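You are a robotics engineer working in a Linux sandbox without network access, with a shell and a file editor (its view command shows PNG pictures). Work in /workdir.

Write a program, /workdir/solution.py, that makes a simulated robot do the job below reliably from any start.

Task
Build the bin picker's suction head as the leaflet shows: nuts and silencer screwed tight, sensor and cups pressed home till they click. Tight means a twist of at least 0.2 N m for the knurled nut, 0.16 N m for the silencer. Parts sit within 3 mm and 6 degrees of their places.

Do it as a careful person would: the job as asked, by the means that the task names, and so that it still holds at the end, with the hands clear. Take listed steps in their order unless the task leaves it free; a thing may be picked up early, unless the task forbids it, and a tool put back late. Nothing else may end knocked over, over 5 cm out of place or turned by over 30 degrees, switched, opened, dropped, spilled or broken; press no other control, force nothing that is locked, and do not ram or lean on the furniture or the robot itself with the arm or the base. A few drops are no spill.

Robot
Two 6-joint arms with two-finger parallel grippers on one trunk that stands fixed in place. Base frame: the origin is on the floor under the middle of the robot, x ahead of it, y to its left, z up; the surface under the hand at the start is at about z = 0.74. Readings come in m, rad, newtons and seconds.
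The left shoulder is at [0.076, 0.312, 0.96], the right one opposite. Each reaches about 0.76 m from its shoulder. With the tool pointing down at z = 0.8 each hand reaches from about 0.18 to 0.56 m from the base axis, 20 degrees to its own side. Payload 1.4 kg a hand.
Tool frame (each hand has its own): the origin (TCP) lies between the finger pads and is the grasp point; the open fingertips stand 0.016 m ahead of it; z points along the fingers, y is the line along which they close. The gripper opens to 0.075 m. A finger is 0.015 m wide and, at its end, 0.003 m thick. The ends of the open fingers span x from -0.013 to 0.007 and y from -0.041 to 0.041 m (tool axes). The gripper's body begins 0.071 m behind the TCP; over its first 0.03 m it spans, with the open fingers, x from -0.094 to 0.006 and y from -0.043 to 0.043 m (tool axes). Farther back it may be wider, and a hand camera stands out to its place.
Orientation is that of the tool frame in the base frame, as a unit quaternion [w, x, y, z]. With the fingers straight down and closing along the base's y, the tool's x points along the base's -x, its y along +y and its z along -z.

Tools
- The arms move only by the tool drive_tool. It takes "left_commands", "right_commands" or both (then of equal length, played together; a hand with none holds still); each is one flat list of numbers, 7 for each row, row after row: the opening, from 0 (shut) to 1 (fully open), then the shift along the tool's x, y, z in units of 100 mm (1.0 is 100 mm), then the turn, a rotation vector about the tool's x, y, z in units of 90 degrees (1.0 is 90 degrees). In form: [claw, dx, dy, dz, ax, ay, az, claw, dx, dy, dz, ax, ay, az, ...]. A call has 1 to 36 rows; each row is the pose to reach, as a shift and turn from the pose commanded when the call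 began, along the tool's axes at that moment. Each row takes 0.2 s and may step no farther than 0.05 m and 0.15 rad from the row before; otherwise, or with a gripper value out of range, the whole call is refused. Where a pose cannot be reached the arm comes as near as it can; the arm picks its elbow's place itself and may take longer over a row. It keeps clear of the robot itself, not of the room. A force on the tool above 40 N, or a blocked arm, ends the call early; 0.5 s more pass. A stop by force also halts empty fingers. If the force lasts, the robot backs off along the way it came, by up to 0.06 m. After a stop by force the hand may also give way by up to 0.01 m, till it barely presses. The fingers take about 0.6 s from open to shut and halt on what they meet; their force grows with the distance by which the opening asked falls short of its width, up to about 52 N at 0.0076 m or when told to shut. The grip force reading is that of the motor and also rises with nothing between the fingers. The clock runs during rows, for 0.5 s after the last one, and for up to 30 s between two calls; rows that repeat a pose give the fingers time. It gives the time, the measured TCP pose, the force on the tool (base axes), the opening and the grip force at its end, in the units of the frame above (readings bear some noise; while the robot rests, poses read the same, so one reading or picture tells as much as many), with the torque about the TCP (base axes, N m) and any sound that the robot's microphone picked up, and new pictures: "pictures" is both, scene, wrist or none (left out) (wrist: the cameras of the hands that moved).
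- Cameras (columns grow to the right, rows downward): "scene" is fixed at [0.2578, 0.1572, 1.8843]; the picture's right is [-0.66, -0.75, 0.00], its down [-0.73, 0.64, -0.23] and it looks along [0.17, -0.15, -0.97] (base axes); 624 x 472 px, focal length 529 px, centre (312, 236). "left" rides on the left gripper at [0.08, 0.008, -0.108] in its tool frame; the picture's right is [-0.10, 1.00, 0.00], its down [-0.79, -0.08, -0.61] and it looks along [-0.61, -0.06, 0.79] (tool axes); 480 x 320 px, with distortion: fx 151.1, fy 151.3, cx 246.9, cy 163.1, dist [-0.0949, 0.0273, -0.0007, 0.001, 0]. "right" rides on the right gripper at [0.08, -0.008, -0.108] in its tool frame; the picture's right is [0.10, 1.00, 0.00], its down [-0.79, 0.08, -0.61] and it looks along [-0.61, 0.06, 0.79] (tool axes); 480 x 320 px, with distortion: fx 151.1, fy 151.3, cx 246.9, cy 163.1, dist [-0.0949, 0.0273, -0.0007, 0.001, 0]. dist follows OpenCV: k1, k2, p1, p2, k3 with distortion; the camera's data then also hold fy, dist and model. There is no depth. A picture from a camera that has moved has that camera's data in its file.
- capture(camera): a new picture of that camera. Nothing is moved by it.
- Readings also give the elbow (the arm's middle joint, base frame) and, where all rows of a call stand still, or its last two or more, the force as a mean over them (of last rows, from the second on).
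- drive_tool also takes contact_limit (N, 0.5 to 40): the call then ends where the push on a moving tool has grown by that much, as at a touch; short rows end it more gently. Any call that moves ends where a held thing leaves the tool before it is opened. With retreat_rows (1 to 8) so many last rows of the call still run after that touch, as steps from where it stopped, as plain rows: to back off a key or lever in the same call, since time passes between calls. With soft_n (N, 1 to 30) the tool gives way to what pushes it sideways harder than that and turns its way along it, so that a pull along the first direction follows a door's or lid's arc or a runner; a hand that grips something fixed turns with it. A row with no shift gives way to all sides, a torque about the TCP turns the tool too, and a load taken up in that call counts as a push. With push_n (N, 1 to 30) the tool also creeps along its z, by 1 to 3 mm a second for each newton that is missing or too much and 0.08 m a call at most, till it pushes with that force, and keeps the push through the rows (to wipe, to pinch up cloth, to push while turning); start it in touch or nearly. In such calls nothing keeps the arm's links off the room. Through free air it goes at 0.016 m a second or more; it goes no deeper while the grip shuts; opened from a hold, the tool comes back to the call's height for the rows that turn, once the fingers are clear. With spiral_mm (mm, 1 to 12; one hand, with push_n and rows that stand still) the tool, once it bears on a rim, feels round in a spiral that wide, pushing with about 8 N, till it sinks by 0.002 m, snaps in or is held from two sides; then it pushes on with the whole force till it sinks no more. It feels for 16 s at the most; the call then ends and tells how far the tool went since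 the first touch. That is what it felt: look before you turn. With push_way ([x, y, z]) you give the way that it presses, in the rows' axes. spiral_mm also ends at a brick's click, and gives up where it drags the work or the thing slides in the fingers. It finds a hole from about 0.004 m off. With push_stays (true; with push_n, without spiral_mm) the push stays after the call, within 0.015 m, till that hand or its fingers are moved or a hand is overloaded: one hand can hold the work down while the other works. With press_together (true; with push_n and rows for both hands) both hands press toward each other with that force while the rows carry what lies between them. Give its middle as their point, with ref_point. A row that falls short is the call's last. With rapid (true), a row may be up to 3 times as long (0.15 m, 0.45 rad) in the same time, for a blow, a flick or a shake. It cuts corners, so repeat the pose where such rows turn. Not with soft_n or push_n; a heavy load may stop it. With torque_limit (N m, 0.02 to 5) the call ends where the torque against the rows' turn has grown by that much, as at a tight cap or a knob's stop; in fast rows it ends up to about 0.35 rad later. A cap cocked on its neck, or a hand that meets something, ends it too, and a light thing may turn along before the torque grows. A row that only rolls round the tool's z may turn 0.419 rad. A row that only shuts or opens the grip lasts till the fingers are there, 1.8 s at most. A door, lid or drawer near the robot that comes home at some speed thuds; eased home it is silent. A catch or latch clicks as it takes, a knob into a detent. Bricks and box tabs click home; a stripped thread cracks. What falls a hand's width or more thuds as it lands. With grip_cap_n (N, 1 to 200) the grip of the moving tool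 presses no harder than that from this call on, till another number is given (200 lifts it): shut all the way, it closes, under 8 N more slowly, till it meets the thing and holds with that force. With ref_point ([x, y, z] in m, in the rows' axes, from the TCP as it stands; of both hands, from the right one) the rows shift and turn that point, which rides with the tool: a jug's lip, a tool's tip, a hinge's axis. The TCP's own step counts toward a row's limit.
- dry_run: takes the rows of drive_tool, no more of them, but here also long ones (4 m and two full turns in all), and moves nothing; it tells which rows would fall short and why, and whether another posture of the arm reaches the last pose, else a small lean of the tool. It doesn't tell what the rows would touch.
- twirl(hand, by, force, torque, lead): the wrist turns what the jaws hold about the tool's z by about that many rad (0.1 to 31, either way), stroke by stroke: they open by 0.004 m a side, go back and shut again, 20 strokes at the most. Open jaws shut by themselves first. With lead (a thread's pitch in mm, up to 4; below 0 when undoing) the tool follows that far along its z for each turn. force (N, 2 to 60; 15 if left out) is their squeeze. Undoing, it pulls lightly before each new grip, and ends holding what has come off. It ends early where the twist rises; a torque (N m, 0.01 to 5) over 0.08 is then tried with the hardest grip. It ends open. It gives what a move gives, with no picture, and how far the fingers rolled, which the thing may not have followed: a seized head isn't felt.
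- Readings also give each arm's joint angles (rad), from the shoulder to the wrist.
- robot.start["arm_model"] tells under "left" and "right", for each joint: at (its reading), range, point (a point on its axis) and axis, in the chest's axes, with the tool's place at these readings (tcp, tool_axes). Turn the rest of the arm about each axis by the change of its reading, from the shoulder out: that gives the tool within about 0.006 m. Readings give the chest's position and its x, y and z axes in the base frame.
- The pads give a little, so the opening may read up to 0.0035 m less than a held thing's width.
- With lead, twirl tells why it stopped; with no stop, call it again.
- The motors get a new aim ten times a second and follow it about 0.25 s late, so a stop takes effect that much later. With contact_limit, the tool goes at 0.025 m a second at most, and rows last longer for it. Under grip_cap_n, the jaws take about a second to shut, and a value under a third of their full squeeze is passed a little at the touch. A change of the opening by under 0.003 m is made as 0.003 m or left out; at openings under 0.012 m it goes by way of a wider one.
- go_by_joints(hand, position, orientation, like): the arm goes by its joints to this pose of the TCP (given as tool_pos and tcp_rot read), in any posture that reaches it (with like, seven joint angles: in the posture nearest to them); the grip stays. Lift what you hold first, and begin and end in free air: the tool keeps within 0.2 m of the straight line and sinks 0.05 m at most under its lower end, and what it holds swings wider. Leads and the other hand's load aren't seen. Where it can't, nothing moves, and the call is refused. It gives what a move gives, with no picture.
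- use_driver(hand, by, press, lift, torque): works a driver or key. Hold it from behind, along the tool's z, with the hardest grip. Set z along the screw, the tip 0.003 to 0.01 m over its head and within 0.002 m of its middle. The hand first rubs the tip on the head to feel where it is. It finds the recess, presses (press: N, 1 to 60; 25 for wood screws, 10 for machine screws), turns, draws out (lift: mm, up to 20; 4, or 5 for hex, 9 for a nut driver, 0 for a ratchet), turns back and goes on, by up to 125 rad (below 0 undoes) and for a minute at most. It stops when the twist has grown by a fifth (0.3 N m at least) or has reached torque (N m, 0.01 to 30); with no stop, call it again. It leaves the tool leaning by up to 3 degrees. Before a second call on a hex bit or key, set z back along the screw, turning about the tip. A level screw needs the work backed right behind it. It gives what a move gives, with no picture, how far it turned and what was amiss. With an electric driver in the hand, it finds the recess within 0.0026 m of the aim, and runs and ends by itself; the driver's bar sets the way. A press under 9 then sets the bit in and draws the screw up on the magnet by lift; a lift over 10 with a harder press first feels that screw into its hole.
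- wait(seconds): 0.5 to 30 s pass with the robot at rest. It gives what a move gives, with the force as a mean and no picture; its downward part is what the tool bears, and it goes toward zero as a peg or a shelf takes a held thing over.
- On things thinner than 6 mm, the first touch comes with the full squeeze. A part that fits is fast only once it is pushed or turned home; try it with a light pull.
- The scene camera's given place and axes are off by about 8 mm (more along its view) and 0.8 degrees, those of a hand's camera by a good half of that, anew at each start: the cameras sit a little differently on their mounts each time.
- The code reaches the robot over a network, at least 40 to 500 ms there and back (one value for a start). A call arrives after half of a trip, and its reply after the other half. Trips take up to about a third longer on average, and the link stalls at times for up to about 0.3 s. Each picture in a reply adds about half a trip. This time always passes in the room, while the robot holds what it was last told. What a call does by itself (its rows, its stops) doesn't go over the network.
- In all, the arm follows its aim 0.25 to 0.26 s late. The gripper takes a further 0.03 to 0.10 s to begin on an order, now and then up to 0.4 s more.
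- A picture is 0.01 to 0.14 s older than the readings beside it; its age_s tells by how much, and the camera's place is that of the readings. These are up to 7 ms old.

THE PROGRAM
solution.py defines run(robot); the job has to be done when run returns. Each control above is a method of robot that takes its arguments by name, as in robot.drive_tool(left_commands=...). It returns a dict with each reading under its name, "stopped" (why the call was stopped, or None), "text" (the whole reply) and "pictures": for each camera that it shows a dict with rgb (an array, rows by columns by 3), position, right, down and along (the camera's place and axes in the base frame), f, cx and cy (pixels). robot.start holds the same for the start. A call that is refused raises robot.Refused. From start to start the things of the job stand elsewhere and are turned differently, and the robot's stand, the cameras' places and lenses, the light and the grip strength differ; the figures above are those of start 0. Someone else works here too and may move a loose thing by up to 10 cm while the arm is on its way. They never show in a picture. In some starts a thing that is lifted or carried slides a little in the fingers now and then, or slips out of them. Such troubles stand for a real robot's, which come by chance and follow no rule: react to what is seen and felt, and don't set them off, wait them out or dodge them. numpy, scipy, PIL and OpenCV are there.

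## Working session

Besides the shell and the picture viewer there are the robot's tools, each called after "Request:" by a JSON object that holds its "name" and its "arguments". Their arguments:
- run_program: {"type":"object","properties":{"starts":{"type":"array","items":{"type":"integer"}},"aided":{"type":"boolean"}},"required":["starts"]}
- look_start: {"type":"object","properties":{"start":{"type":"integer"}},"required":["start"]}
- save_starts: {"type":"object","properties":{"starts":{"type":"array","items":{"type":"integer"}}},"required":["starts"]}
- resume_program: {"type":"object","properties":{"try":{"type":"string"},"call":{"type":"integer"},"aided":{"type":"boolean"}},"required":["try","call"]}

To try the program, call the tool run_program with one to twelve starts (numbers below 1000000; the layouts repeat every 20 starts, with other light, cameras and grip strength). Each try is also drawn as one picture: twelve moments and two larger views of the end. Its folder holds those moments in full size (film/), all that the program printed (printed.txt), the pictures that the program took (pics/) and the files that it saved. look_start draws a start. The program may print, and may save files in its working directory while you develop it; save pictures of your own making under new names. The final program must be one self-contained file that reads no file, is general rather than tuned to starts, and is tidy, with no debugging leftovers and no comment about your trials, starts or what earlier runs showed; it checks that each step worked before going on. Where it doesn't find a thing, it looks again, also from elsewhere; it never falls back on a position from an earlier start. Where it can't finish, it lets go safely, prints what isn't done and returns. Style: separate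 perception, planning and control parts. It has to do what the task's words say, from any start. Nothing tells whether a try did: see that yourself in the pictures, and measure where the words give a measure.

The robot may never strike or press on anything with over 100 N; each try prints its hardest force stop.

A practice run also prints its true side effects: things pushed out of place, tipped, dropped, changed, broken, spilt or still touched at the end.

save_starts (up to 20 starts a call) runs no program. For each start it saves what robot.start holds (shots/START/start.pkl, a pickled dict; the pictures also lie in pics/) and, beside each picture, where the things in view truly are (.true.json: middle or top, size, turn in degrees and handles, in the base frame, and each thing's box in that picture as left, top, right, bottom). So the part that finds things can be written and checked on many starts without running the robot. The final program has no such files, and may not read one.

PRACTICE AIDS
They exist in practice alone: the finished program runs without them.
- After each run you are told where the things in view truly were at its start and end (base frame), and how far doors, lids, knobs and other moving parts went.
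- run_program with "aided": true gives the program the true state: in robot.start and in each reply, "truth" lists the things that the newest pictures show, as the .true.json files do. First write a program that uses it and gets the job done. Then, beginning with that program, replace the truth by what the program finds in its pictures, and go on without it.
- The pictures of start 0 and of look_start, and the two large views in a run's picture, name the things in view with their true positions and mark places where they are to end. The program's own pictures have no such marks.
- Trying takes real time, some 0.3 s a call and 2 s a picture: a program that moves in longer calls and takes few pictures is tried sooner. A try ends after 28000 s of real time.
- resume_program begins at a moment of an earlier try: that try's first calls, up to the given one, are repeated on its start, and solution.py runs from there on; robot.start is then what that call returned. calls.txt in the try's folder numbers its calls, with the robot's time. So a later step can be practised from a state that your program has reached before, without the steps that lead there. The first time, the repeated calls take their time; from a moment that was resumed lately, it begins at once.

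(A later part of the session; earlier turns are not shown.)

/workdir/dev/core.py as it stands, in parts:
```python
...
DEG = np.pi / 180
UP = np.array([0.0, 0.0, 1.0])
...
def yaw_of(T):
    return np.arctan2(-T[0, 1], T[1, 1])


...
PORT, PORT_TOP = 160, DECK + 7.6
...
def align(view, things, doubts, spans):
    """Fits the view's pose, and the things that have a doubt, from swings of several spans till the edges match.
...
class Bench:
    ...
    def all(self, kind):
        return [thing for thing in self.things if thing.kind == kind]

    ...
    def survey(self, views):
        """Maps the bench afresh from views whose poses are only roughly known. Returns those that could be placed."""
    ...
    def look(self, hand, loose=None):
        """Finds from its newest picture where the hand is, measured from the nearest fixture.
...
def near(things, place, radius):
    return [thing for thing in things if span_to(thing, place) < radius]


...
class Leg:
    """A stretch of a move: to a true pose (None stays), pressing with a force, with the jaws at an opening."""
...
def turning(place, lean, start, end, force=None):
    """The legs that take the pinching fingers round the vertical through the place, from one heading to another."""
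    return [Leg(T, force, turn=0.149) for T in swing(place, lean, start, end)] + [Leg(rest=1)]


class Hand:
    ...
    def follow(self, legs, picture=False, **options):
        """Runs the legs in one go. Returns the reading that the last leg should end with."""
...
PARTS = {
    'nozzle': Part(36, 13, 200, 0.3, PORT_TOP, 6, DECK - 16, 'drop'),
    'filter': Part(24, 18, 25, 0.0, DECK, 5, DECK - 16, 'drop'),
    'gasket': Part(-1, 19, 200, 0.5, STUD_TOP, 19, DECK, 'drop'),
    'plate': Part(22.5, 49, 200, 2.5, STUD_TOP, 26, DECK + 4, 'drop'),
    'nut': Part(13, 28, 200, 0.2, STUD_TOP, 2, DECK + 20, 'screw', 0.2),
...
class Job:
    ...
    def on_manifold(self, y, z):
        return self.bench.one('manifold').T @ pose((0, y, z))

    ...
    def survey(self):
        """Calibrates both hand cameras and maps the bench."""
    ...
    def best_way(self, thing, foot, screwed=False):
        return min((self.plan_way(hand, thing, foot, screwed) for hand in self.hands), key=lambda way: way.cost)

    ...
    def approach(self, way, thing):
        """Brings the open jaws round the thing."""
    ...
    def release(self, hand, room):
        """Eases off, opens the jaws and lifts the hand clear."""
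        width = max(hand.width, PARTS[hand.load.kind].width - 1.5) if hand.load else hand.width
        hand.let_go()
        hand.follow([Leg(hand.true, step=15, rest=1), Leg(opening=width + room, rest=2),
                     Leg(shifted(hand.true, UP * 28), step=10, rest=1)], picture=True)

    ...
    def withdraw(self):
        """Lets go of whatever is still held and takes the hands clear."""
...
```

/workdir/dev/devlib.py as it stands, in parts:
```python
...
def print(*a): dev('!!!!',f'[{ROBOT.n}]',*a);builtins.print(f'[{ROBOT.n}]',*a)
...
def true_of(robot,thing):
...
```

View /tmp/m2.png

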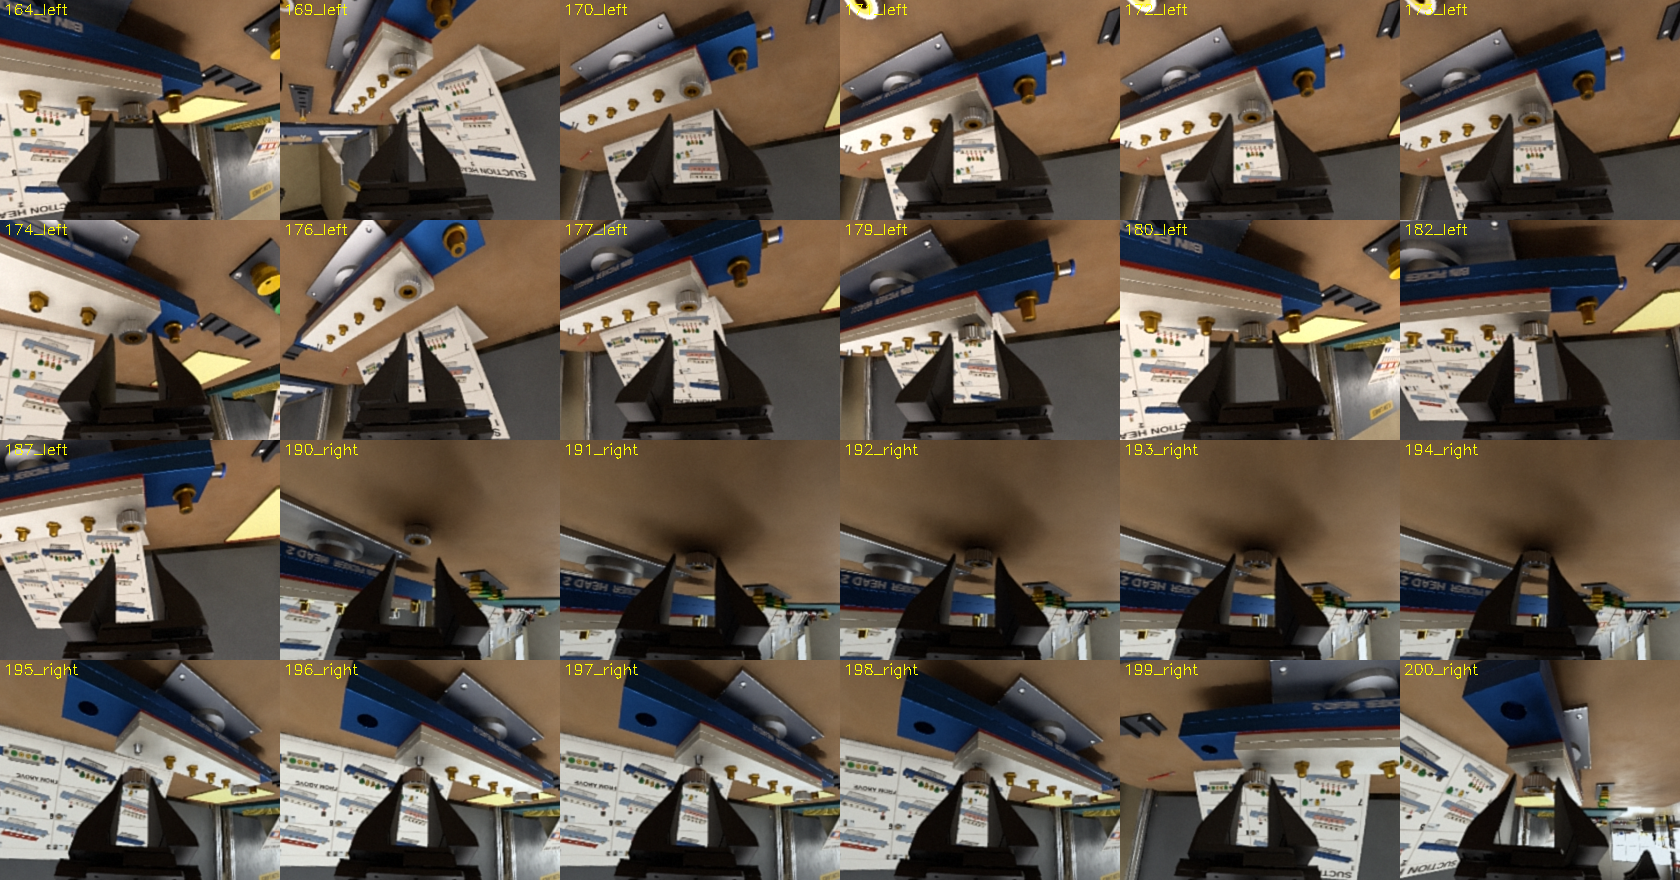

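```bash
cd /workdir; sed -n 1836,1886p solution.py; cat build.py; ls src dev | tr '\n' ' '; grep -ln "undo" dev/* src/* 2>/dev/null
```

```text
    def start_thread(self, way, seat):
        """Gives the held thing, which stands on its thread, a first turn, from which on it counts as fitted."""
        hand, thing = way.hand, way.hand.load
        place = np.r_[seat[:2, 3], carry(hand.true, PINCH)[2]]
        hand.follow(turning(place, way.lean, way.heading, way.headings[1], -UP * 2.5), picture=True, grip_cap_n=35)
        self.bench.look(hand)
        hand.let_go()
        thing.T, thing.fitted = pose(np.r_[seat[:2, 3], thing.place[2]]), True

    def screw_down(self, way, thing, seat):
        """Turns the thing between the jaws stroke by stroke till it is tight."""
        hand, part, (first, last) = way.hand, way.part, way.headings
        place = seat[:3, 3] + UP * (part.pinch + 1)

        def go_back(heading, look):
            hand.follow([Leg(hand.true), Leg(opening=part.width + 11, rest=1),
                         *turning(place, way.lean, yaw_of(hand.true), heading)], picture=look)
            if look:
                self.bench.look(hand, {thing: (0, 0, 3, 0, 0, 0)})

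        drags = []
        for stroke in range(45):
            go_back(first, stroke % 4 == 0)
            # Fingers that turn on round a seated thing roll off it, so near the seat they turn in pieces.
            pieces = 1 if thing.place[2] > seat[2, 3] + 2.2 else int(np.ceil((first - last) / (15 * DEG)))
            headings, legs = np.linspace(first, last, pieces + 1), [Leg(opening=0, rest=3)]
            for start, end in zip(headings, headings[1:]):
                hand.follow(legs + turning(place, way.lean, start, end, -UP * 2 * (stroke < 5)), grip_cap_n=35)
                if not part.fills(hand.width):
                    self.lose(thing, 'has come off its thread')
                thing.T = shifted(thing.T, -UP * min(PITCH * (start - end) / (2 * np.pi), thing.place[2] - seat[2, 3]))
                legs, drags = [], drags + [hand.moment[2]]
                drag = max(np.median(drags), 0) if len(drags) > 2 else 0.05
                if hand.moment[2] > drag + 0.12:
                    go_back(way.heading + 20 * DEG, True)
                    if self.tighten(way, place, drag, part):
                        return
                    break
        raise Trouble(f'the {thing.kind} does not get tight')

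    def tighten(self, way, place, drag, part):
        """Turns on in small steps with the hardest grip. Returns whether the twist beyond the drag is ample."""
        hand, wanted, twists, headings = way.hand, part.twist, [], way.heading + np.arange(20, -23, -3) * DEG
        hand.follow([Leg(opening=0, rest=3)], grip_cap_n=200)
        for start, end in zip(headings, headings[1:]):
            hand.follow(turning(place, way.lean, start, end))
            twists.append(hand.moment[2] - drag)
            if twists[-1] > 2.5 * wanted or (len(twists) > 4 and min(twists[-5:]) > wanted + 0.04):
                return part.fills(hand.width)
        return False

import sys,glob,os
os.chdir('/workdir')
parts=[open(f).read() for f in sorted(glob.glob('src/[a-z]_*.py'))]
core=''.join(parts).rstrip('\n')+'\n'
open('dev/core.py','w').write(core)
tail=''.join('\n\n'+open(f'dev/{t}.py').read() for t in sys.argv[1:])
open('solution.py','w').write(core+tail)
compile(core+tail,'solution.py','exec');print(len(core.splitlines()),'lines',sys.argv[1:])
dev: F.pkl S0.pkl S1.pkl S1b.pkl S2.pkl a.py an2.py an3.py an4.py ba.py ba2.py base0.py cache core.py crop.py devlib.py f1.py f2.py fing.py fing2.py fit0.py g1.py g2.py g3.py g4.py g9.py geo.py j1.py k1.py kcal.py kcal2.py l1.py like.py m1.py model0.py n1.py n2.py n3.py n4.py n5.py nuts.pkl o1 o2 p1.py p2.py p3.py p4.py p5.py p6.py q1.py r1.py replay.py s1.py s10.py s11.py s2.py s3.py s4.py s5.pkl s5.py s6.py s7.py s8.py s9.py sc.py sl.py sl2.py sl3.py summ.py t1.py t2.py t3.py t4.py t5.py t6.py t7.py t8.py t9.py tours.py truth0.pkl truth1.pkl truth10.pkl truth11.pkl truth12.pkl truth13.pkl truth14.pkl truth15.pkl truth16.pkl truth17.pkl truth18.pkl truth19.pkl truth2.pkl truth3.pkl truth4.pkl truth5.pkl truth6.pkl truth7.pkl truth8.pkl truth9.pkl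 u1.py u10.py u11.py u12.py u13.py u14.py u15.py u16.py u17.py u18.py u19.py u2.py u20.py u21.py u22.py u23.py u24.py u25.py u26.py u27.py u28.py u29.py u3.py u30.py u31.py u4.py u5.py u6.py u7.py u8.py u9.py x1.py x10.py x11.py x12.py x13.py x14.py x15.py x16.py x17.py x18.py x2.py x20.py x21.py x22.py x23.py x3.py x30.py x31.py x4.py x5.py x6.py x7.py x8.py x9.py  src: a_geometry.py b_models.py c_tracking.py d_bench.py e_planning.py f_control.py g_job.py dev/nuts.pkl
```

```bash
cd /workdir; cat > /tmp/m3.py <<'E'
import cv2,glob,numpy as np,os,json
ims=[]
for d in sorted(glob.glob('runs/062_*')):
    fs=[f for f in sorted(glob.glob(d+'/pics/*_right.png')) if 40<=int(os.path.basename(f)[:3])<=140]
    pos=[json.load(open(f[:-4]+'.json'))['position'] for f in fs]
    # last picture before the last visit to the right-hand trays that is followed by the gasket's carry
    k=next(i for i in range(1,len(fs)) if pos[i][1]>0.01 and pos[i-1][1]<-0.25 and i>15)
    j=k-1
    while pos[j][1]<-0.25: j-=1
    im=cv2.imread(fs[j])[30:180,170:420]
    im=cv2.resize(im,None,fx=1.7,fy=1.7,interpolation=cv2.INTER_CUBIC)[::-1,::-1].copy()
    cv2.putText(im,d[-4:]+' '+os.path.basename(fs[j])[:3],(3,14),0,.5,(0,255,255),1)
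    ims.append(im)
cv2.imwrite('/tmp/m3.png',np.vstack([np.hstack(ims[i:i+4]) for i in range(0,len(ims),4)]))
E
python3 /tmp/m3.py
```

```text
(no output)
```

View /tmp/m3.png

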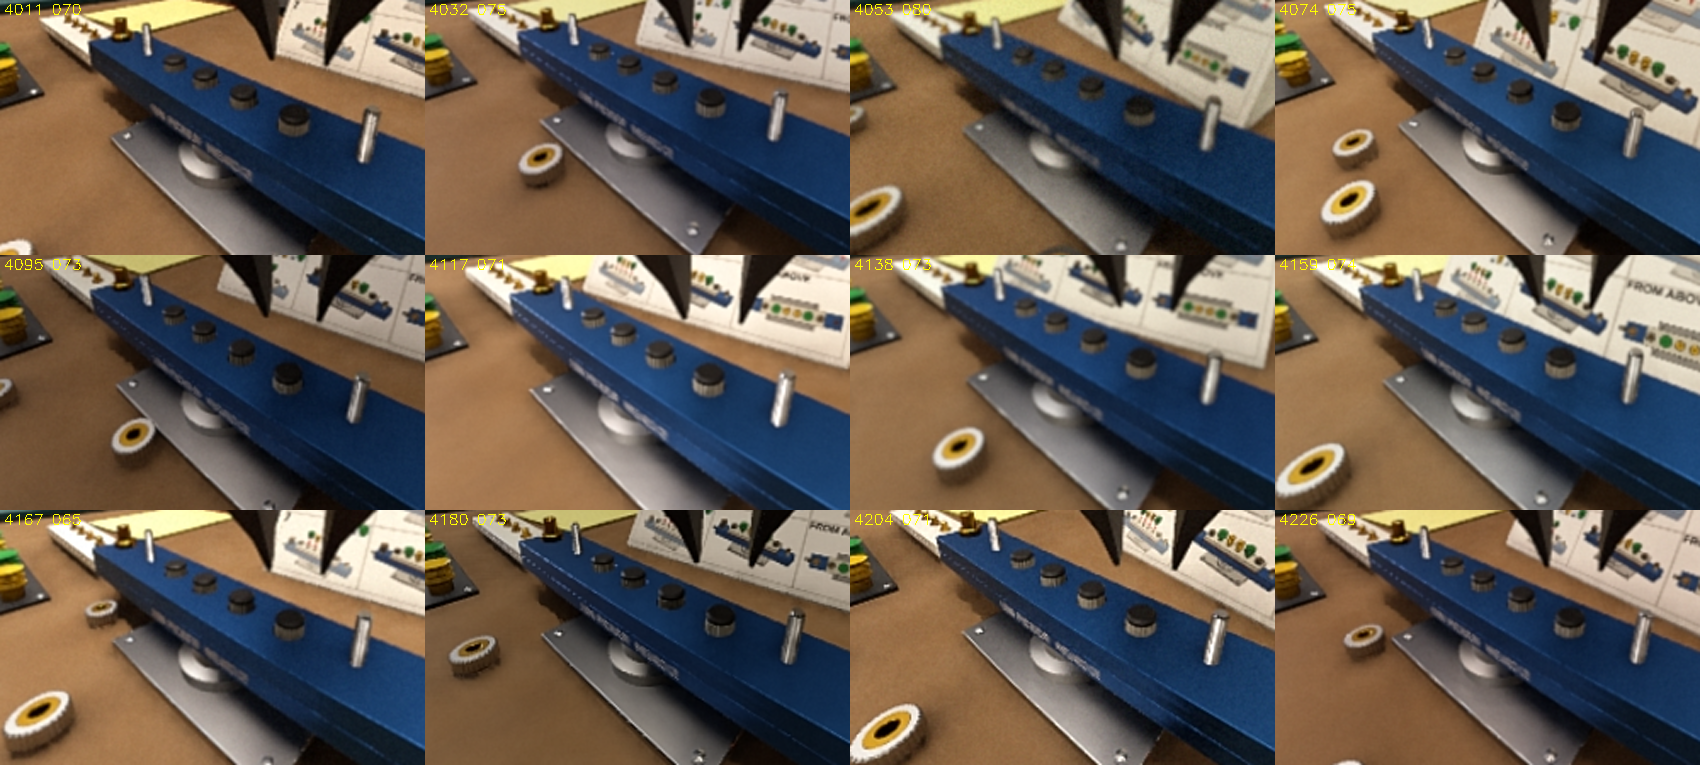

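```bash
cd /workdir; ls -t dev/*.py | head -8; for f in $(ls -t dev/x*.py | head -3); do echo "== $f"; cat $f; done
```

```text
dev/core.py
dev/u31.py
dev/x31.py
dev/u30.py
dev/u29.py
dev/x30.py
dev/u28.py
dev/u27.py
== dev/x31.py
RESUME=('057_start200',329)
def exp(robot):
    job=Job(robot)
    for kind,y in (('nut',104),('nut',-104),('silencer',PORT)):
        part=PARTS[kind];seat=job.on_manifold(y,part.seat);thing=near(job.bench.all(kind),seat[:3,3],8)[0]
        way=job.best_way(thing,seat,True);job.approach(way,thing);hand=way.hand
        place=seat[:3,3]+UP*(part.pinch+1);h=way.heading+5*DEG
        hand.follow([Leg(hand.true),Leg(opening=part.width+11,rest=1),*turning(place,way.lean,yaw_of(hand.true),h+6*DEG),*turning(place,way.lean,h+6*DEG,h)],picture=True)
        job.bench.look(hand)
        hand.follow([Leg(opening=0,rest=3)],grip_cap_n=200,picture=True)
        print(kind,y,'begin',true_of(robot,thing)[2]["yaw"],way.headings)
        for step,n,top in ((-2,14,0.95),(3,22,9),(-2,40,1.3)):
            out=[]
            for i in range(n):
                hand.follow(turning(place,way.lean,h,h+step*DEG),picture=True);h+=step*DEG
                out.append(f'{hand.moment[2]:.2f}@{true_of(robot,thing)[2]["yaw"]:.0f}'+(str(hand.reply.get('heard') or '')))
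                if hand.moment[2]>top: break
            print('   ',step,*out)
        job.release(hand,10)
    job.withdraw()
== dev/x30.py
RESUME=('053_start184',78)
def enough(*a): raise KeyError('enough')
Job.screw_down=enough
def exp(robot):
    job=Job(robot)
    try: job.fit_part('nut',104)
    except KeyError: pass
== dev/x23.py
def exp(robot):
    job=Job(robot);hand=job.hands[0];out=[];rng=np.random.default_rng(0)
    for h in job.hands: job.move(h,job.station(h,340,420,10,15),Hand.FULL,picture=False)
    for k in range(420):
        y=rng.uniform(-200,520);z=rng.choice([755,785,830,900]);lean=rng.uniform(-10,50)*DEG
        heading=hand.arm.bearing(np.array([300,y]))+rng.uniform(-80,80)*DEG
        Ts=[pinching(np.array([x,y,z]),heading,lean) for x in range(420,179,-10)]
        ms=[hand.arm.solve(T)[2] for T in Ts]
        Ts=[T for T,m in zip(Ts,ms) if m>0.05]
        if len(Ts)<5: continue
        pre=between(hand.aim,shifted(Ts[0],UP*(950-z)),100,0.4)[-9:];rows=[]
        for T in pre+Ts:
            step=inverse(hand.aim)@T;rows+=[0.6,*(step[:3,3]/100),*(rotvec(step[:3,:3])/(90*DEG))]
        try: r=robot.dry_run(left_commands=[float(x) for x in rows])
        except robot.Refused as e: dev('ref',e);continue
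        out.append((len(pre),Ts,r['text']))
        if k<6: dev(r['text'])
    pickle.dump((out,robot.start['arm_model'],robot.start['chest position']),open('reach.pkl','wb'))
```

```bash
cd /workdir; cp solution.py final_solution_backup.py; cat dev/devlib.py
```

```text
# ---- dev helpers
import pickle,time,os,sys,traceback,builtins,types
np.set_printoptions(suppress=True,linewidth=220,formatter={'float':lambda x:f'{x:.1f}'},legacy='1.25')
LOG=[];LOOKS=[];SNAPS={};DEV=open('dev.txt','w',buffering=1)
def dev(*a): builtins.print(*a,file=DEV)
def print(*a): dev('!!!!',f'[{ROBOT.n}]',*a);builtins.print(f'[{ROBOT.n}]',*a)
NAMES={'filter cartridge':'filter','ejector nozzle':'nozzle','gasket':'gasket','cup plate':'plate','knurled nut':'nut','silencer':'silencer','proximity sensor':'sensor','large suction cup':'large cup','small suction cup':'small cup'}
class Spy:
    def __init__(s,robot):
        s.r=robot;s.start=robot.start;s.Refused=robot.Refused;s.n=0;s.last=robot.start;s.truth=robot.start.get('truth');s.t0=time.time()
        s.keep('start',{},robot.start)
    job=None
    def keep(s,name,kw,r):
        LOG.append((name,kw,{k:({c:{a:b for a,b in p.items() if a!='rgb'} for c,p in v.items()} if k=='pictures' else v) for k,v in r.items()},time.time()-s.t0))
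        for c,p in r.get('pictures',{}).items(): p['call']=s.n;p['cam']=c
    def __getattr__(s,name):
        f=getattr(s.r,name)
        def g(**kw):
            s.n+=1;r=f(**kw);s.last=r;s.keep(name,kw,r)
            if r.get('truth') and r.get('pictures'): s.truth=r['truth']
            return r
        return g
def true_of(robot,thing):
    ts=[t for t in (robot.truth or []) if NAMES.get(t['name'])==thing.kind]
    if not ts: return None
    c=carry(thing.T,(0,0,thing.height/2))
    try:
        M=robot.job.bench.one('manifold').T;o=np.array([50,-50,0])*(start_no()%20==16)
        Y=pose(np.array([565.5,49.5,740])+o);c=carry(Y@inverse(M),c)
    except Exception: pass
    t=min(ts,key=lambda t:norm(np.array(t['centre'])*1e3-c))
    return np.array(t['centre'])*1e3,c,t
def tell(robot,hand,tag,thing=None,goal=None):
    s=f'[{robot.n}] {hand.side[0]} {tag} w={hand.width:.1f} F={hand.force} Mz={hand.moment[2]:.2f}'
    if goal is not None:
        d=difference(hand.true,goal);s+=f' off={d[:3]} {d[3:]/DEG}'
    if thing is not None and hand.picture is not None:
        r=true_of(robot,thing)
        if r: s+=f' TRUE={r[0].round().astype(int)} {r[2]["tilt"]}/{r[2]["yaw"]:.0f} e-t={r[1]-r[0]}'
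    if robot.last.get('stopped'): s+=' STOP '+str(robot.last['stopped'])
    dev(s)
def state(self,hand):
    return dict(call=hand.picture['call'],side=hand.side,pred=hand.true,read=hand.read,lag=hand.lag,mount=hand.mount,gain=hand.gain,width=hand.width,grip=hand.grip,
             load=self.things.index(hand.load) if hand.load in self.things else None,things=[(t.kind,t.T,t.fitted) for t in self.things],fallen=[t.fallen for t in self.things])
_look=Bench.look
def look(self,hand,loose=None):
    pred=hand.true;rec=state(self,hand);rec['loose']={self.things.index(t):d for t,d in (loose or {}).items()};LOOKS.append(rec)
    r=_look(self,hand,loose);rec['true']=hand.true;rec['after']=[t.T for t in self.things]
    fx=max((q for t,q in r.items() if t.kind in FIXTURES),default=-1)
    tell(hand.robot,hand,getattr(hand,'who','')+f' q={fx:.2f} sur={difference(hand.true,pred)[:3]} '+' '.join(f'{t.kind}:{r.get(t,-1):.2f}' for t in loose or {}),hand.load or next(iter(loose or {}),None),getattr(hand,'goal',None))
    return r
Bench.look=look
def save(): pickle.dump((LOG,LOOKS),open('log.pkl','wb'));pickle.dump(SNAPS,open('snaps.pkl','wb'))
_follow=Hand.follow
def follow(self,legs,picture=False,**o):
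    try: return _follow(self,legs,picture,**o)
    finally:
        self.goal=next((l.goal for l in legs[::-1] if l.goal is not None),None);self.who=sys._getframe(1).f_code.co_name
        if self.who=='travel': self.who=sys._getframe(2).f_code.co_name
        if not picture or self.reply['stopped'] or self.emptied: tell(self.robot,self,self.who,None,self.goal)
        snd=[l for l in self.reply['text'].splitlines() if not l.startswith(('left_','right_','chest','time_s','right joints','left joints','stops so far'))]
        if snd: dev('      TEXT',snd)
Hand.follow=follow
_m=types.ModuleType('core');sys.modules['core']=_m
for _n,_c in list(globals().items()):
    if isinstance(_c,type) and _c.__module__==__name__: _c.__module__='core';setattr(_m,_n,_c)
Hand.__getstate__=lambda h:{k:v for k,v in h.__dict__.items() if k not in('robot','reply','picture')}
Job.__getstate__=lambda h:{k:v for k,v in h.__dict__.items() if k not in('robot',)}
Bench.__getstate__=lambda h:dict(h.__dict__,last_view=None)
Thing.__getstate__=lambda t:dict(t.__dict__,shapes=None)
def _ss(t,d): t.__dict__.update(d);t.__dict__.setdefault('fallen',False);t.shapes=(FALLEN if t.fallen else MODELS)[t.kind]
Thing.__setstate__=_ss
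def mark(name):
    dev(f'######## {name} call {ROBOT.n} t={ROBOT.last["time_s"]:.0f} cpu={time.process_time():.0f} real={time.time()-ROBOT.t0:.0f}');SNAPS[ROBOT.n]=pickle.dumps(ROBOT.job)
def restore(robot,run,call):
    job=pickle.loads(pickle.load(open(f'/workdir/runs/{run}/snaps.pkl','rb'))[call]);robot.n=call;LOG[0][1]['n0']=call
    for p in robot.start.get('pictures',{}).values(): p['call']=call
    for h in job.hands: h.robot=robot;h.reply=robot.start;h.picture=robot.start.get('pictures',{}).get(h.side)
    job.robot=robot;robot.job=job
    return job
def start_no(): return int(os.getcwd().split('start')[-1].split('_')[0])
_init=Job.__init__
RESUME=None
def init(self,robot):
    if RESUME: self.__dict__.update(restore(robot,*RESUME).__dict__)
    else: _init(self,robot)
    robot.job=self
Job.__init__=init
_run=run
def run(robot):
    global ROBOT
    ROBOT=robot=Spy(robot)
    try: globals().get('exp',_run)(robot)
    except Exception: traceback.print_exc(file=sys.stdout);traceback.print_exc(file=DEV)
    finally: mark('end');save()
_lwl=Job.look_with_load
def lwl(self,hand):
    g=hand.grip;q=_lwl(self,hand);d=difference(hand.true@hand.grip,hand.true@g)
    r=true_of(hand.robot,hand.load);LOOKS[-1]['grip2']=hand.grip
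    dev(f'      load q={q:.2f} moved={d[:3]} {d[3:]/DEG} foot={hand.load.place} rv={rotvec(hand.load.T[:3,:3])/DEG}',f'e-t={r[1]-r[0]}' if r else '')
    return q
Job.look_with_load=lwl
def _wrap(name,before):
    f=getattr(Job,name)
    def g(self,*a,**k): before(self,*a,**k);return f(self,*a,**k)
    setattr(Job,name,g)
def desc(w): return f"{w.hand.side[0]} c={w.cost:.1f} ln={np.degrees(np.arccos(-w.grasp[2,2])):.0f} h={yaw_of(w.grasp)/DEG:.0f}>{'' if w.headings is None else np.degrees(w.headings).round().astype(int).tolist()}"
_wrap('fit_part',lambda s,*a:mark(f'fit {a}'))
_wrap('recover',lambda s,*a:mark(f'recover {a}'))
_wrap('pick',lambda s,w,t:dev(f'---- pick {t.kind} {t.place} {desc(w)}'))
_survey=Job.survey
def survey(self):
    _survey(self);dev('SURVEY',self.bench.one('manifold').place,f"{yaw_of(self.bench.one('manifold').T)/DEG:.1f}",*[f'{t.kind}{(r[1]-r[0])[:2]}' for t in self.bench.things for r in [true_of(ROBOT,t)] if r])
Job.survey=survey
_build=Job.build
def build(self):
    try: _build(self)
    except Trouble: raise
    except Exception: traceback.print_exc(file=sys.stdout);traceback.print_exc(file=DEV);raise
Job.build=build
def _bs(b,d): b.__dict__.update(d);b.__dict__.setdefault('misses',[]);b.dropped=b.__dict__.get('dropped') if isinstance(b.__dict__.get('dropped'),dict) else {}
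Bench.__setstate__=_bs
def att(t): return f'{t.kind} mid={t.middle} tilt={tilt_of(t.T)/DEG:.0f} yaw={np.arctan2(t.axis[1],t.axis[0])/DEG:.0f}'
_fs=Bench.fit_attitude
def fs(self,*a):
    r=_fs(self,*a);dev(f'      attitude {r[0]:.2f} {att(r[1])}');return r
Bench.fit_attitude=fs
_wrap('stand_up',lambda s,t:mark(f'stand up {att(t)}'))
_wrap('lay_down',lambda s,h:dev(f'---- lay down axis={h.grip[:3,2]*10} lean={plan_tipping(h.grip[:3,2])[1]/DEG:.0f}'))
Arm.shunned=[]
```

```bash
cd /workdir; sed -n 1472,1660p solution.py; grep -n "^class Bench" -A75 solution.py | head -130; ls runs | grep "^05[7-9]\|^060" | tr '\n' ' '
```

```text
class Job:
    EASY = 9.0      # the cost up to which a plan is taken without weighing others
    HARD = 120.0    # the cost beyond which it is not tried

    def __init__(self, robot):
        self.robot = robot
        self.hands = [Hand(robot, 'left'), Hand(robot, 'right')]
        self.bench = Bench()
        self.to_do = list(LEAFLET)

    def on_manifold(self, y, z):
        return self.bench.one('manifold').T @ pose((0, y, z))

    def other_hand(self, hand):
        return self.hands[hand is self.hands[0]]

    def hand_near(self, place):
        return min(self.hands, key=lambda hand: norm(hand.arm.base - place))

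    # ---- moving ----------------------------------------------------------------------

    def station(self, hand, x, y, heading, lean, roll=0):
        side = np.sign(hand.arm.base[1])
        axes = tool_axes(side * heading * DEG, lean * DEG) @ rot(UP * side * roll * DEG)
        return within_reach(hand.arm, pose((x, side * y, TABLE + 210), axes))

    def park(self, hand):
        goal = self.station(hand, 340, 420, 10, 15)
        if norm(hand.true[:3, 3] - goal[:3, 3]) > 50:
            self.move(hand, goal, picture=False)

    def move(self, hand, goal, opening=None, picture=True):
        """Up, over the things and down to the goal."""
        points, obstacles = hand_points(opening or hand.width, hand.load, hand.grip), self.bench.others(hand.load)
        rise = 16 if hand.true[2, 3] < TABLE + 150 else 0
        start = within_reach(hand.arm, stand_off(hand.true, rise, points, obstacles), 0.03)
        way = route(hand.arm, start, goal, points, obstacles)
        legs = [Leg(T, opening=opening, step=25 if hand.load else 45) for T in way[:-1]]
        hand.travel([Leg(start, step=8), *legs, Leg(goal, opening=opening, step=20, rest=1)], picture)

    def go(self, hand, goal, opening=None):
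        self.park(self.other_hand(hand))
        self.move(hand, goal, opening)

    def settle(self, hand, goal, look, within, tries):
        """Moves to the goal (a function, as looks refine it) till the camera shows the hand there."""
        for _ in range(tries):
            hand.travel([Leg(goal(), step=6, rest=1)], picture=True)
            look()
            off = difference(hand.true, goal())
            if norm(off[:2]) < within[0] and abs(off[2]) < within[1] and norm(off[3:]) < 1.2 * DEG:
                return

    # ---- looking ---------------------------------------------------------------------

    def survey(self):
        """Calibrates both hand cameras and maps the bench."""
        views, pictures = {}, {}
        for hand in self.hands:
            self.move(hand, self.station(hand, 340, 420, 10, 15), Hand.FULL)
            hand.gain = table_gain([hand.view((0,) * 6)])
            pictures[hand] = [hand.picture]
            hand.mount = fit_mount(pictures[hand], hand.mount, hand.width, hand.gain)
        for stations in (STATIONS, MORE_STATIONS):
            for hand in self.hands:
                for station in stations:
                    self.go(hand, self.station(hand, *station))
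                    views[hand.view((8, 8, 8, 0.05, 0.05, 0.05))] = hand
                    pictures[hand].append(hand.picture)
                hand.mount = fit_mount(pictures[hand], hand.mount, hand.width, hand.gain)
            placed = self.bench.survey(list(views))
            if self.bench.mapped():
                break
        else:
            raise Trouble('the manifold, the rack and the tray are not all to be seen')
        for view in placed:
            views[view].seen_at(view)
        self.search()

    def search(self, place=None):
        """Looks from one station after another, first over the place, till nothing is missing."""
        stations = [(hand, self.station(hand, *station)) for station in (*MORE_STATIONS[:1], *STATIONS, *MORE_STATIONS[1:])
                    for hand in self.hands]
        if place is not None:
            hand = self.hand_near(place)
            stations.sort(key=lambda pair: norm(pair[1][:3, 3] - place))
            for rank, swing in ((0, 0), (2, 50), (3, -50)):
                heading = hand.arm.bearing(place) + swing * DEG
                over = pose(np.r_[place[:2], TABLE + 170] - rot(UP * heading)[:, 0] * 40, tool_axes(heading, 20 * DEG))
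                stations.insert(rank, (hand, within_reach(hand.arm, over)))
        for _ in range(2):
            views = []
            for hand, T in stations:
                if self.bench.missing():
                    self.go(hand, T, Hand.FULL)
                    if self.bench.look(hand):
                        views = views[-2:] + [self.bench.last_view]
                        self.bench.seek(views)
            if not self.bench.missing():
                return
            self.bench.suspect_fall(place)
        raise Trouble(f"the {' and the '.join(self.bench.missing())} cannot be found")

    def lose(self, thing, why):
        self.bench.things.remove(thing)
        self.bench.misses.append(thing)
        raise Lost(f'the {thing.kind} {why}', thing.place)

    def sight(self, hand, thing, doubt):
        """Locates a resting thing afresh. Returns how well it showed; one that is hidden is taken on trust."""
        if self.bench.hides(hand, thing):
            return float(bool(self.bench.look(hand)))
        floor, turn = thing.place[2], doubt * (0.006 * thing.long + 0.06 * thing.fallen)
        shown = self.bench.look(hand, {thing: (doubt, doubt, 0.8, 0, 0, turn)}).get(thing, 0)
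        thing.T = shifted(thing.T, UP * (floor - thing.place[2]))
        return shown

    def look_with_load(self, hand):
        """Locates the hand, and its load, which may have slid in the fingers."""
        self.bench.look(hand)
        doubt = (2, 0.3, 2, 0.02, 0.04, 0.02) if hand.load.long else (0.2, 0.2, 1.5, 0, 0.005, 0)
        shown, grip = self.bench.inspect_load(hand, doubt)
        for slide in (3, 6, 9, -3) if shown < 0.8 else ():
            other = self.bench.inspect_load(hand, doubt, slide)
            if other[0] > shown + 0.05:
                shown, grip = other
        if shown < 0.3:
            other = self.bench.inspect_load(hand, (3, 0.5, 6, 0.02, 0.15, 0.02), reaches=(12, 8, 5, 3, 2, 1.5))
            if other[0] > 0.65:
                shown, grip = other
        if shown > 0.3:
            hand.grip = grip
            hand.put(hand.true)
        return shown

    # ---- choosing a way --------------------------------------------------------------

    def plan_way(self, hand, thing, foot, screwed=False):
        part, obstacles = PARTS[thing.kind], self.bench.others(thing)
        if thing.long:
            obstacles = [other for other in obstacles if other.kind != 'filter']
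            return Way(hand, part, *plan_long_transfer(hand.arm, thing, foot, UP * part.pinch, part.width + 16, obstacles))
        source, target = thing.place + UP * part.pinch, foot[:3, 3] + UP * part.pinch
        if screwed:
            return Way(hand, part, *plan_screwing(hand.arm, source, target, part.width + 13, obstacles))
        return Way(hand, part, *plan_transfer(hand.arm, source, target, (part.width + 13, part.width + 8), obstacles))

    def plan_way_up(self, hand, thing):
        """A way to take a fallen thing about its middle, or a cup by its bellows."""
        part = PARTS[thing.kind]
        level = 24 if thing.kind in CUPS else thing.height / 2
        over_floor = thing.radius if thing.axis[2] > -0.9 else thing.height - level
        place = carry(thing.T, (0, 0, level)) + UP * max(LOWEST_PINCH - over_floor, 0)
        openings = part.width + 13, thing.height + 13
        cost, grasp = plan_tipping_grasp(hand.arm, thing, place, openings, self.bench.others(thing))
        width = thing.height + 1 if abs(grasp[:3, 1] @ thing.axis) > 0.7 else part.width
        return Way(hand, Part(level, width, part.squeeze, part.weight, give=part.give + 2), cost, grasp)

    def best_way(self, thing, foot, screwed=False):
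        return min((self.plan_way(hand, thing, foot, screwed) for hand in self.hands), key=lambda way: way.cost)

    def free_spot(self, thing):
        """A clear place on the table that both hands reach."""
        def cost(spot):
            crowding = sum(max(90 - span_to(other, spot), 0) for other in self.bench.others(thing))
            return norm(spot[:2] - (400, 0)) + 4 * crowding
        return pose(min((np.array([x, y, TABLE]) for x in range(340, 470, 15) for y in range(-150, 151, 15)), key=cost))

    # ---- taking and leaving ----------------------------------------------------------

    def approach(self, way, thing):
        """Brings the open jaws round the thing."""
        if way.cost > self.HARD:
            self.lose(thing, 'is out of reach')
        hand, relative, opening = way.hand, inverse(thing.T) @ way.grasp, way.part.width + (16 if thing.long else 13)
        self.go(hand, stand_off(way.grasp, 30, gripper_points(opening), self.bench.others(thing)), opening)
        shown = 0 if thing.long else self.sight(hand, thing, 1.2)
        if shown < 0.5:
            shown = self.sight(hand, thing, 4)
        if self.bench.rests_otherwise(hand, thing, shown):
            raise Trouble(f'the {thing.kind} rests otherwise than it seemed')
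        if shown < (0.3 if thing.fallen else 0.35):
            self.lose(thing, 'is not where it was')
        if thing.long and self.bench.lies_farther_along(thing, [self.bench.last_view]):
            raise Trouble(f'the {thing.kind} lies farther along than it seemed')
        self.settle(hand, lambda: thing.T @ relative, lambda: self.sight(hand, thing, 0.6), (1.7, 1.8), 4)

    def pick(self, way, thing):
        hand, part = way.hand, way.part
688:class Bench:
689-    def __init__(self):
690-        self.things, self.last_view = [], None
691-        self.dropped = {}       # the kinds of which one may have fallen over, and about where
692-        self.misses = []        # the things that were not to be had when the hand came for them
693-
694-    def all(self, kind):
695-        return [thing for thing in self.things if thing.kind == kind]
696-
697-    def one(self, kind):
698-        return self.all(kind)[0]
699-
700-    def others(self, thing):
701-        return [other for other in self.things if other is not thing]
702-
703-    def around(self, hand, radius=280):
704-        """The things near the hand, but for its load; those that are fitted go with the manifold."""
705-        return [thing for thing in self.others(hand.load)
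706-                if span_to(self.one('manifold') if thing.fitted else thing, hand.true[:3, 3]) < radius]
707-
708-    def missing(self):
709-        return [kind for kind, (count, _) in KIT.items() if len(self.all(kind)) < count]
710-
711-    def mapped(self):
712-        return all(self.all(kind) for kind in FIXTURES)
713-
714-    def fixture_near(self, place):
715-        return min((thing for thing in self.things if thing.kind in FIXTURES), key=lambda thing: span_to(thing, place))
716-
717-    # ---- finding ---------------------------------------------------------------------
718-
719-    def survey(self, views):
720-        """Maps the bench afresh from views whose poses are only roughly known. Returns those that could be placed."""
721-        self.things = []
722-        if not self.find_manifold(views):
723-            return []
724-        for slack, kinds in ((0.08, ()), (0.2, PERFORATED), (0.3, KIT)):
725-            qualities = [align(view, self.things, {}, (0.1, 0.2, 0))[0] for view in views]
726-            placed = [view for view, quality in zip(views, qualities) if quality > max(max(qualities) - slack, 0.4)]
727-            self.find_port(placed)
728-            self.refine(placed)
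729-            self.seek(placed, kinds)
730-        self.refine(placed)
731-        self.seek(placed)
732-        return placed
733-
734-    def find_manifold(self, views):
735-        guesses = [(score, view, T) for view in views
736-                   for score, T in Chart(view).guesses('manifold', TABLE, 1) if score > 0.4]
737-        if not guesses:
738-            return False
739-        best = yaw_of(max(guesses, key=lambda guess: guess[0])[2])
740-        place = np.median([T[:3, 3] for _, _, T in guesses], axis=0)
741-        yaw = best + np.median([wrap(2 * (yaw_of(T) - best)) / 2 for _, _, T in guesses])
742-        ways = [Thing('manifold', pose(place, rot(UP * (yaw + turn)))) for turn in (0, np.pi)]
743-        qualities = [np.mean([align(view, [thing], {}, (0.1, 0.2))[0] for _, view, _ in guesses]) for thing in ways]
744-        if max(qualities) > 0.4:
745-            self.things.append(ways[int(np.argmax(qualities))])
746-        return bool(self.things)
747-
748-    def find_port(self, views):
749-        """Turns the manifold end for end if the views show more brass, and less blue, at its other end."""
750-        def brass(y):
751-            points = carry(manifold.T, np.r_[circle(8)[0] * 5, circle(16)[0] * 9.5] + (0, y, DECK + 3))
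752-            found = [np.zeros((1, 3))]
753-            for view in views:
754-                pixels, inside = view.project(points)
755-                found.append(hue(view.colours(pixels)[0][inside & ~view.hidden(points, [])]))
756-            return np.mean(np.vstack(found) @ (1, 0, -1))
757-
758-        manifold = self.one('manifold')
759-        if brass(SOCKET) > brass(PORT):
760-            manifold.T = turned(manifold.T, np.pi, manifold.place)
761-
762-    def refine(self, views):
763-        """Fits all cameras and things to all the views at once."""
057_start190 057_start191 057_start192 057_start193 057_start194 057_start195 057_start196 057_start197 057_start198 057_start199 057_start200 057_start201 058_start200 059_start200 060_start202 060_start203 060_start204 060_start205 060_start206 060_start207 060_start208 060_start209 060_start216 060_start225 
```

```bash
cd /workdir; cat > dev/x32.py <<'E'
def exp(robot):
    job=Job(robot)
    snaps=pickle.load(open('/workdir/runs/060_start207/snaps.pkl','rb'));old=pickle.loads(snaps[max(snaps)])
    def bsurvey(self,views):
        self.things=old.bench.things
        q=[align(view,self.things,{},(0.1,0.2,0))[0] for view in views];q=[align(view,self.things,{},(0.1,0.2,0))[0] for view in views]
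        print('qualities',np.round(q,2).tolist())
        return [v for v,x in zip(views,q) if x>0.4]
    Bench.survey=bsurvey;Job.search=lambda *a:None
    job.survey()
    for kind,y in (('nut',104),('nut',-104),('silencer',PORT)):
        part=PARTS[kind];seat=job.on_manifold(y,part.seat);thing=near(job.bench.all(kind),seat[:3,3],8)[0]
        way=job.best_way(thing,seat,True);job.approach(way,thing);hand=way.hand
        place=seat[:3,3]+UP*(part.pinch+1);h=way.heading+5*DEG
        hand.follow([Leg(hand.true),Leg(opening=part.width+11,rest=1),*turning(place,way.lean,yaw_of(hand.true),h+6*DEG),*turning(place,way.lean,h+6*DEG,h)],picture=True)
        job.bench.look(hand)
        hand.follow([Leg(opening=0,rest=3)],grip_cap_n=200,picture=True)
        print(kind,y,hand.side,'begin',true_of(robot,thing)[2]["yaw"],way.headings)
        for step,n,top in ((-2,10,0.8),(3,18,9)):
            out=[]
            for i in range(n):
                hand.follow(turning(place,way.lean,h,h+step*DEG),picture=True);h+=step*DEG
                out.append(f'{hand.moment[2]:.2f}@{true_of(robot,thing)[2]["yaw"]:.0f}')
                if hand.moment[2]>top: break
            print('   ',step,*out)
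        job.release(hand,10)
    job.withdraw()
E
python3 build.py devlib x32
```

```text
2008 lines ['devlib', 'x32']
```

Request:
{"name": "resume_program", "arguments": {"try": "061_start3147", "call": 385, "aided": true}}

```text
start 3147: the program ran to its end; ended at 1257 s after 0 calls; force stops 0; side effects: none; picture: runs/063_start3147/film.png
truly, at the start (base frame, m): filter cartridge middle [0.476, -0.18, 0.757], turned -90.0 degrees; filter cartridge middle [0.476, -0.264, 0.757], turned -90.0 degrees; filter cartridge middle [0.476, -0.306, 0.757], turned -90.0 degrees; filter cartridge middle [0.476, -0.39, 0.757], turned -90.0 degrees; ejector nozzle middle [0.476, -0.222, 0.764], turned -90.0 degrees; gasket middle [0.581, -0.305, 0.756], turned -90.0 degrees; cup plate middle [0.581, 0.405, 0.769], turned -90.0 degrees; knurled nut middle [0.461, 0.092, 0.748], turned -106.0 degrees; knurled nut middle [0.526, 0.187, 0.748], turned -82.0 degrees; silencer middle [0.428, -0.113, 0.758], turned -94.0 degrees; proximity sensor middle [0.476, -0.348, 0.766], turned -90.0 degrees; large suction cup middle [0.476, 0.478, 0.763], turned -90.0 degrees; small suction cup middle [0.476, 0.416, 0.763], turned -90.0 degrees; small suction cup middle [0.476, 0.292, 0.763], turned -90.0 degrees; large suction cup middle [0.476, 0.354, 0.763], turned -90.0 degrees
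truly, at the end (base frame, m): filter cartridge middle [0.565, 0.11, 0.801], turned -61.0 degrees; filter cartridge middle [0.566, 0.07, 0.801], turned -58.0 degrees; filter cartridge middle [0.565, 0.029, 0.801], turned -56.0 degrees; filter cartridge middle [0.566, -0.01, 0.801], turned -54.0 degrees; ejector nozzle middle [0.566, 0.21, 0.808], turned -51.0 degrees; gasket middle [0.566, 0.051, 0.806], turned -90.0 degrees; cup plate middle [0.566, 0.05, 0.823], turned -90.0 degrees; knurled nut middle [0.566, -0.054, 0.832], turned -156.0 degrees; knurled nut middle [0.566, 0.154, 0.832], turned -125.0 degrees; silencer middle [0.566, 0.21, 0.822], turned -56.0 degrees; proximity sensor middle [0.566, -0.11, 0.81], turned -63.0 degrees; large suction cup middle [0.566, 0.11, 0.845], turned -164.0 degrees; small suction cup middle [0.566, 0.07, 0.845], turned -119.0 degrees; small suction cup middle [0.566, 0.03, 0.845], turned -117.0 degrees; large suction cup middle [0.566, -0.01, 0.845], turned -150.0 degrees
Traceback (most recent call last):
  File "solution.py", line 2103, in run
    try: globals().get('exp',_run)(robot)
         ~~~~~~~~~~~~~~~~~~~~~~~~~^^^^^^^
  File "solution.py", line 2144, in exp
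    job=Job(robot)
  File "solution.py", line 2096, in init
    else: _init(self,robot)
          ~~~~~^^^^^^^^^^^^
  File "solution.py", line 1478, in __init__
    self.hands = [Hand(robot, 'left'), Hand(robot, 'right')]
                  ~~~~^^^^^^^^^^^^^^^
  File "solution.py", line 1322, in __init__
    self.mount = inverse(self.read) @ picture_pose(self.picture)
                                      ~~~~~~~~~~~~^^^^^^^^^^^^^^
  File "solution.py", line 372, in picture_pose
    axes = np.array([picture['right'], picture['down'], picture['along']]).T
                     ~~~~~~~^^^^^^^^^
TypeError: 'NoneType' object is not subscriptable
```

```bash
cd /workdir; python3 build.py; md5sum solution.py final_solution_backup.py
```

```text
2008 lines []
c3e3a23d12657bd3d77c45cfa7f85684  solution.py
c3e3a23d12657bd3d77c45cfa7f85684  final_solution_backup.py
```

```bash
cd /workdir; python3 - <<'E'
s=open('dev/x32.py').read()
s=s.replace("def exp(robot):\n","def exp(robot):\n    robot.start=dict(robot.start,pictures={c:robot.capture(camera=c)['pictures'][c] for c in ('left','right')})\n",1)
open('dev/x32.py','w').write(s)
E
sed -n 1311,1337p solution.py; python3 build.py devlib x32
```

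```text
    def __init__(self, robot, side):
        self.robot, self.side = robot, side
        self.arm = Arm(robot.start, side)
        self.drift = self.arm.drift
        self.lag = 0.0                      # of the first joint's link behind its motor
        self.load, self.grip = None, None   # the held thing and its pose in the tool frame
        self.weight, self.held_width = 0.0, 0.0
        self.clicks = 0                     # things heard snapping home, less those heard popping off
        self.take(robot.start)
        self.aim, self.opening = self.read, self.width
        self.aim_checks = 0
        self.mount = inverse(self.read) @ picture_pose(self.picture)
        self.gain = 1.0

    def take(self, reply, way=None):
        w, x, y, z = reply[self.side + '_tcp_rot']
        self.read = pose(np.array(reply[self.side + '_tool_pos']) * 1000, Rotation.from_quat([x, y, z, w]).as_matrix())
        if way is not None:
            self.lag = self.lag_after([*way, self.read])
        self.reply, self.picture = reply, reply.get('pictures', {}).get(self.side)
        self.width = reply[self.side + '_width'] * 1000
        self.force = np.array(reply.get(self.side + '_mean force', reply[self.side + '_wrist_force']))
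        self.moment = np.array(reply[self.side + '_moment'])
        heard = str(reply.get('heard'))
        self.clicks += ('snap' in heard or 'click' in heard) - ('pop' in heard)
        self.put(twisted(self.read, self.drift.offset(self.read, self.lag)))

2008 lines ['devlib', 'x32']
```

Request:
{"name": "resume_program", "arguments": {"try": "061_start3147", "call": 385, "aided": true}}

```text
start 3147: the program ran to its end; ended at 1403 s after 80 calls; force stops 0; side effects: sh plate is still touched; sh nut1 is still touched; picture: runs/064_start3147/film.png
truly, at the start (base frame, m): filter cartridge middle [0.476, -0.18, 0.757], turned -90.0 degrees; filter cartridge middle [0.476, -0.264, 0.757], turned -90.0 degrees; filter cartridge middle [0.476, -0.306, 0.757], turned -90.0 degrees; filter cartridge middle [0.476, -0.39, 0.757], turned -90.0 degrees; ejector nozzle middle [0.476, -0.222, 0.764], turned -90.0 degrees; gasket middle [0.581, -0.305, 0.756], turned -90.0 degrees; cup plate middle [0.581, 0.405, 0.769], turned -90.0 degrees; knurled nut middle [0.461, 0.092, 0.748], turned -106.0 degrees; knurled nut middle [0.526, 0.187, 0.748], turned -82.0 degrees; silencer middle [0.428, -0.113, 0.758], turned -94.0 degrees; proximity sensor middle [0.476, -0.348, 0.766], turned -90.0 degrees; large suction cup middle [0.476, 0.478, 0.763], turned -90.0 degrees; small suction cup middle [0.476, 0.416, 0.763], turned -90.0 degrees; small suction cup middle [0.476, 0.292, 0.763], turned -90.0 degrees; large suction cup middle [0.476, 0.354, 0.763], turned -90.0 degrees
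truly, at the end (base frame, m): gasket middle [0.566, 0.051, 0.806], turned -90.0 degrees; cup plate middle [0.566, 0.05, 0.823], turned -90.0 degrees; knurled nut middle [0.566, -0.054, 0.832], turned -114.0 degrees; knurled nut middle [0.566, 0.154, 0.832], turned -100.0 degrees; silencer middle [0.566, 0.21, 0.822], turned -56.0 degrees; proximity sensor middle [0.566, -0.11, 0.81], turned -63.0 degrees; large suction cup middle [0.566, 0.11, 0.845], turned -164.0 degrees; small suction cup middle [0.566, 0.07, 0.845], turned -119.0 degrees; small suction cup middle [0.566, 0.03, 0.845], turned -117.0 degrees; large suction cup middle [0.566, -0.01, 0.845], turned -150.0 degrees; leaflet middle [0.844, -0.048, 0.873], turned -84.0 degrees; pencil middle [0.801, -0.41, 0.744], turned -70.0 degrees
[9] qualities [0.86, 0.84, 0.79, 0.78]
[16] nut 104 left begin -125.0 [-0.6370167422615822, -1.5096813682587469]
[26]     -2 0.30@-126 0.33@-127 0.44@-129 0.49@-131 0.47@-132 0.53@-133 0.52@-133 0.51@-133 0.49@-133 0.52@-134
[44]     3 -0.20@-134 -0.11@-133 -0.25@-133 -0.21@-133 -0.22@-133 -0.20@-133 -0.34@-133 -0.47@-131 -0.41@-128 -0.33@-125 -0.31@-122 -0.23@-119 -0.24@-116 -0.21@-113 -0.17@-110 -0.13@-106 -0.11@-104 -0.14@-100
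[51] nut -104 right begin -156.0 [1.4923329223910993, 0.44513537119450175]
[61]     -2 0.32@-156 0.53@-157 0.56@-159 0.59@-160 0.57@-161 0.60@-161 0.58@-162 0.52@-162 0.56@-162 0.53@-162
[79]     3 -0.07@-162 -0.47@-162 -0.52@-160 -0.43@-157 -0.33@-153 -0.31@-150 -0.26@-147 -0.33@-144 -0.18@-141 -0.16@-138 -0.17@-135 -0.13@-132 -0.09@-129 -0.08@-126 -0.12@-123 -0.06@-120 -0.02@-117 0.08@-114
Traceback (most recent call last):
  File "solution.py", line 2103, in run
    try: globals().get('exp',_run)(robot)
         ~~~~~~~~~~~~~~~~~~~~~~~~~^^^^^^^
  File "solution.py", line 2169, in exp
    job.release(hand,10)
    ~~~~~~~~~~~^^^^^^^^^
  File "solution.py", line 1683, in release
    hand.follow([Leg(hand.true, step=15, rest=1), Leg(opening=width + room, rest=2),
    ~~~~~~~~~~~^^^^^^^^^^^^^^^^^^^^^^^^^^^^^^^^^^^^^^^^^^^^^^^^^^^^^^^^^^^^^^^^^^^^^
  File "solution.py", line 2066, in follow
    try: return _follow(self,legs,picture,**o)
                ~~~~~~~^^^^^^^^^^^^^^^^^^^^^^^
  File "solution.py", line 1391, in follow
    raise Stopped(f"the {self.side} arm was stopped: {reply['stopped'] or 'out of reach'}")
core.Stopped: the right arm was stopped: out of reach
```

```bash
cd /workdir; python3 build.py; md5sum solution.py final_solution_backup.py
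```

```text
2008 lines []
c3e3a23d12657bd3d77c45cfa7f85684  solution.py
c3e3a23d12657bd3d77c45cfa7f85684  final_solution_backup.py
```

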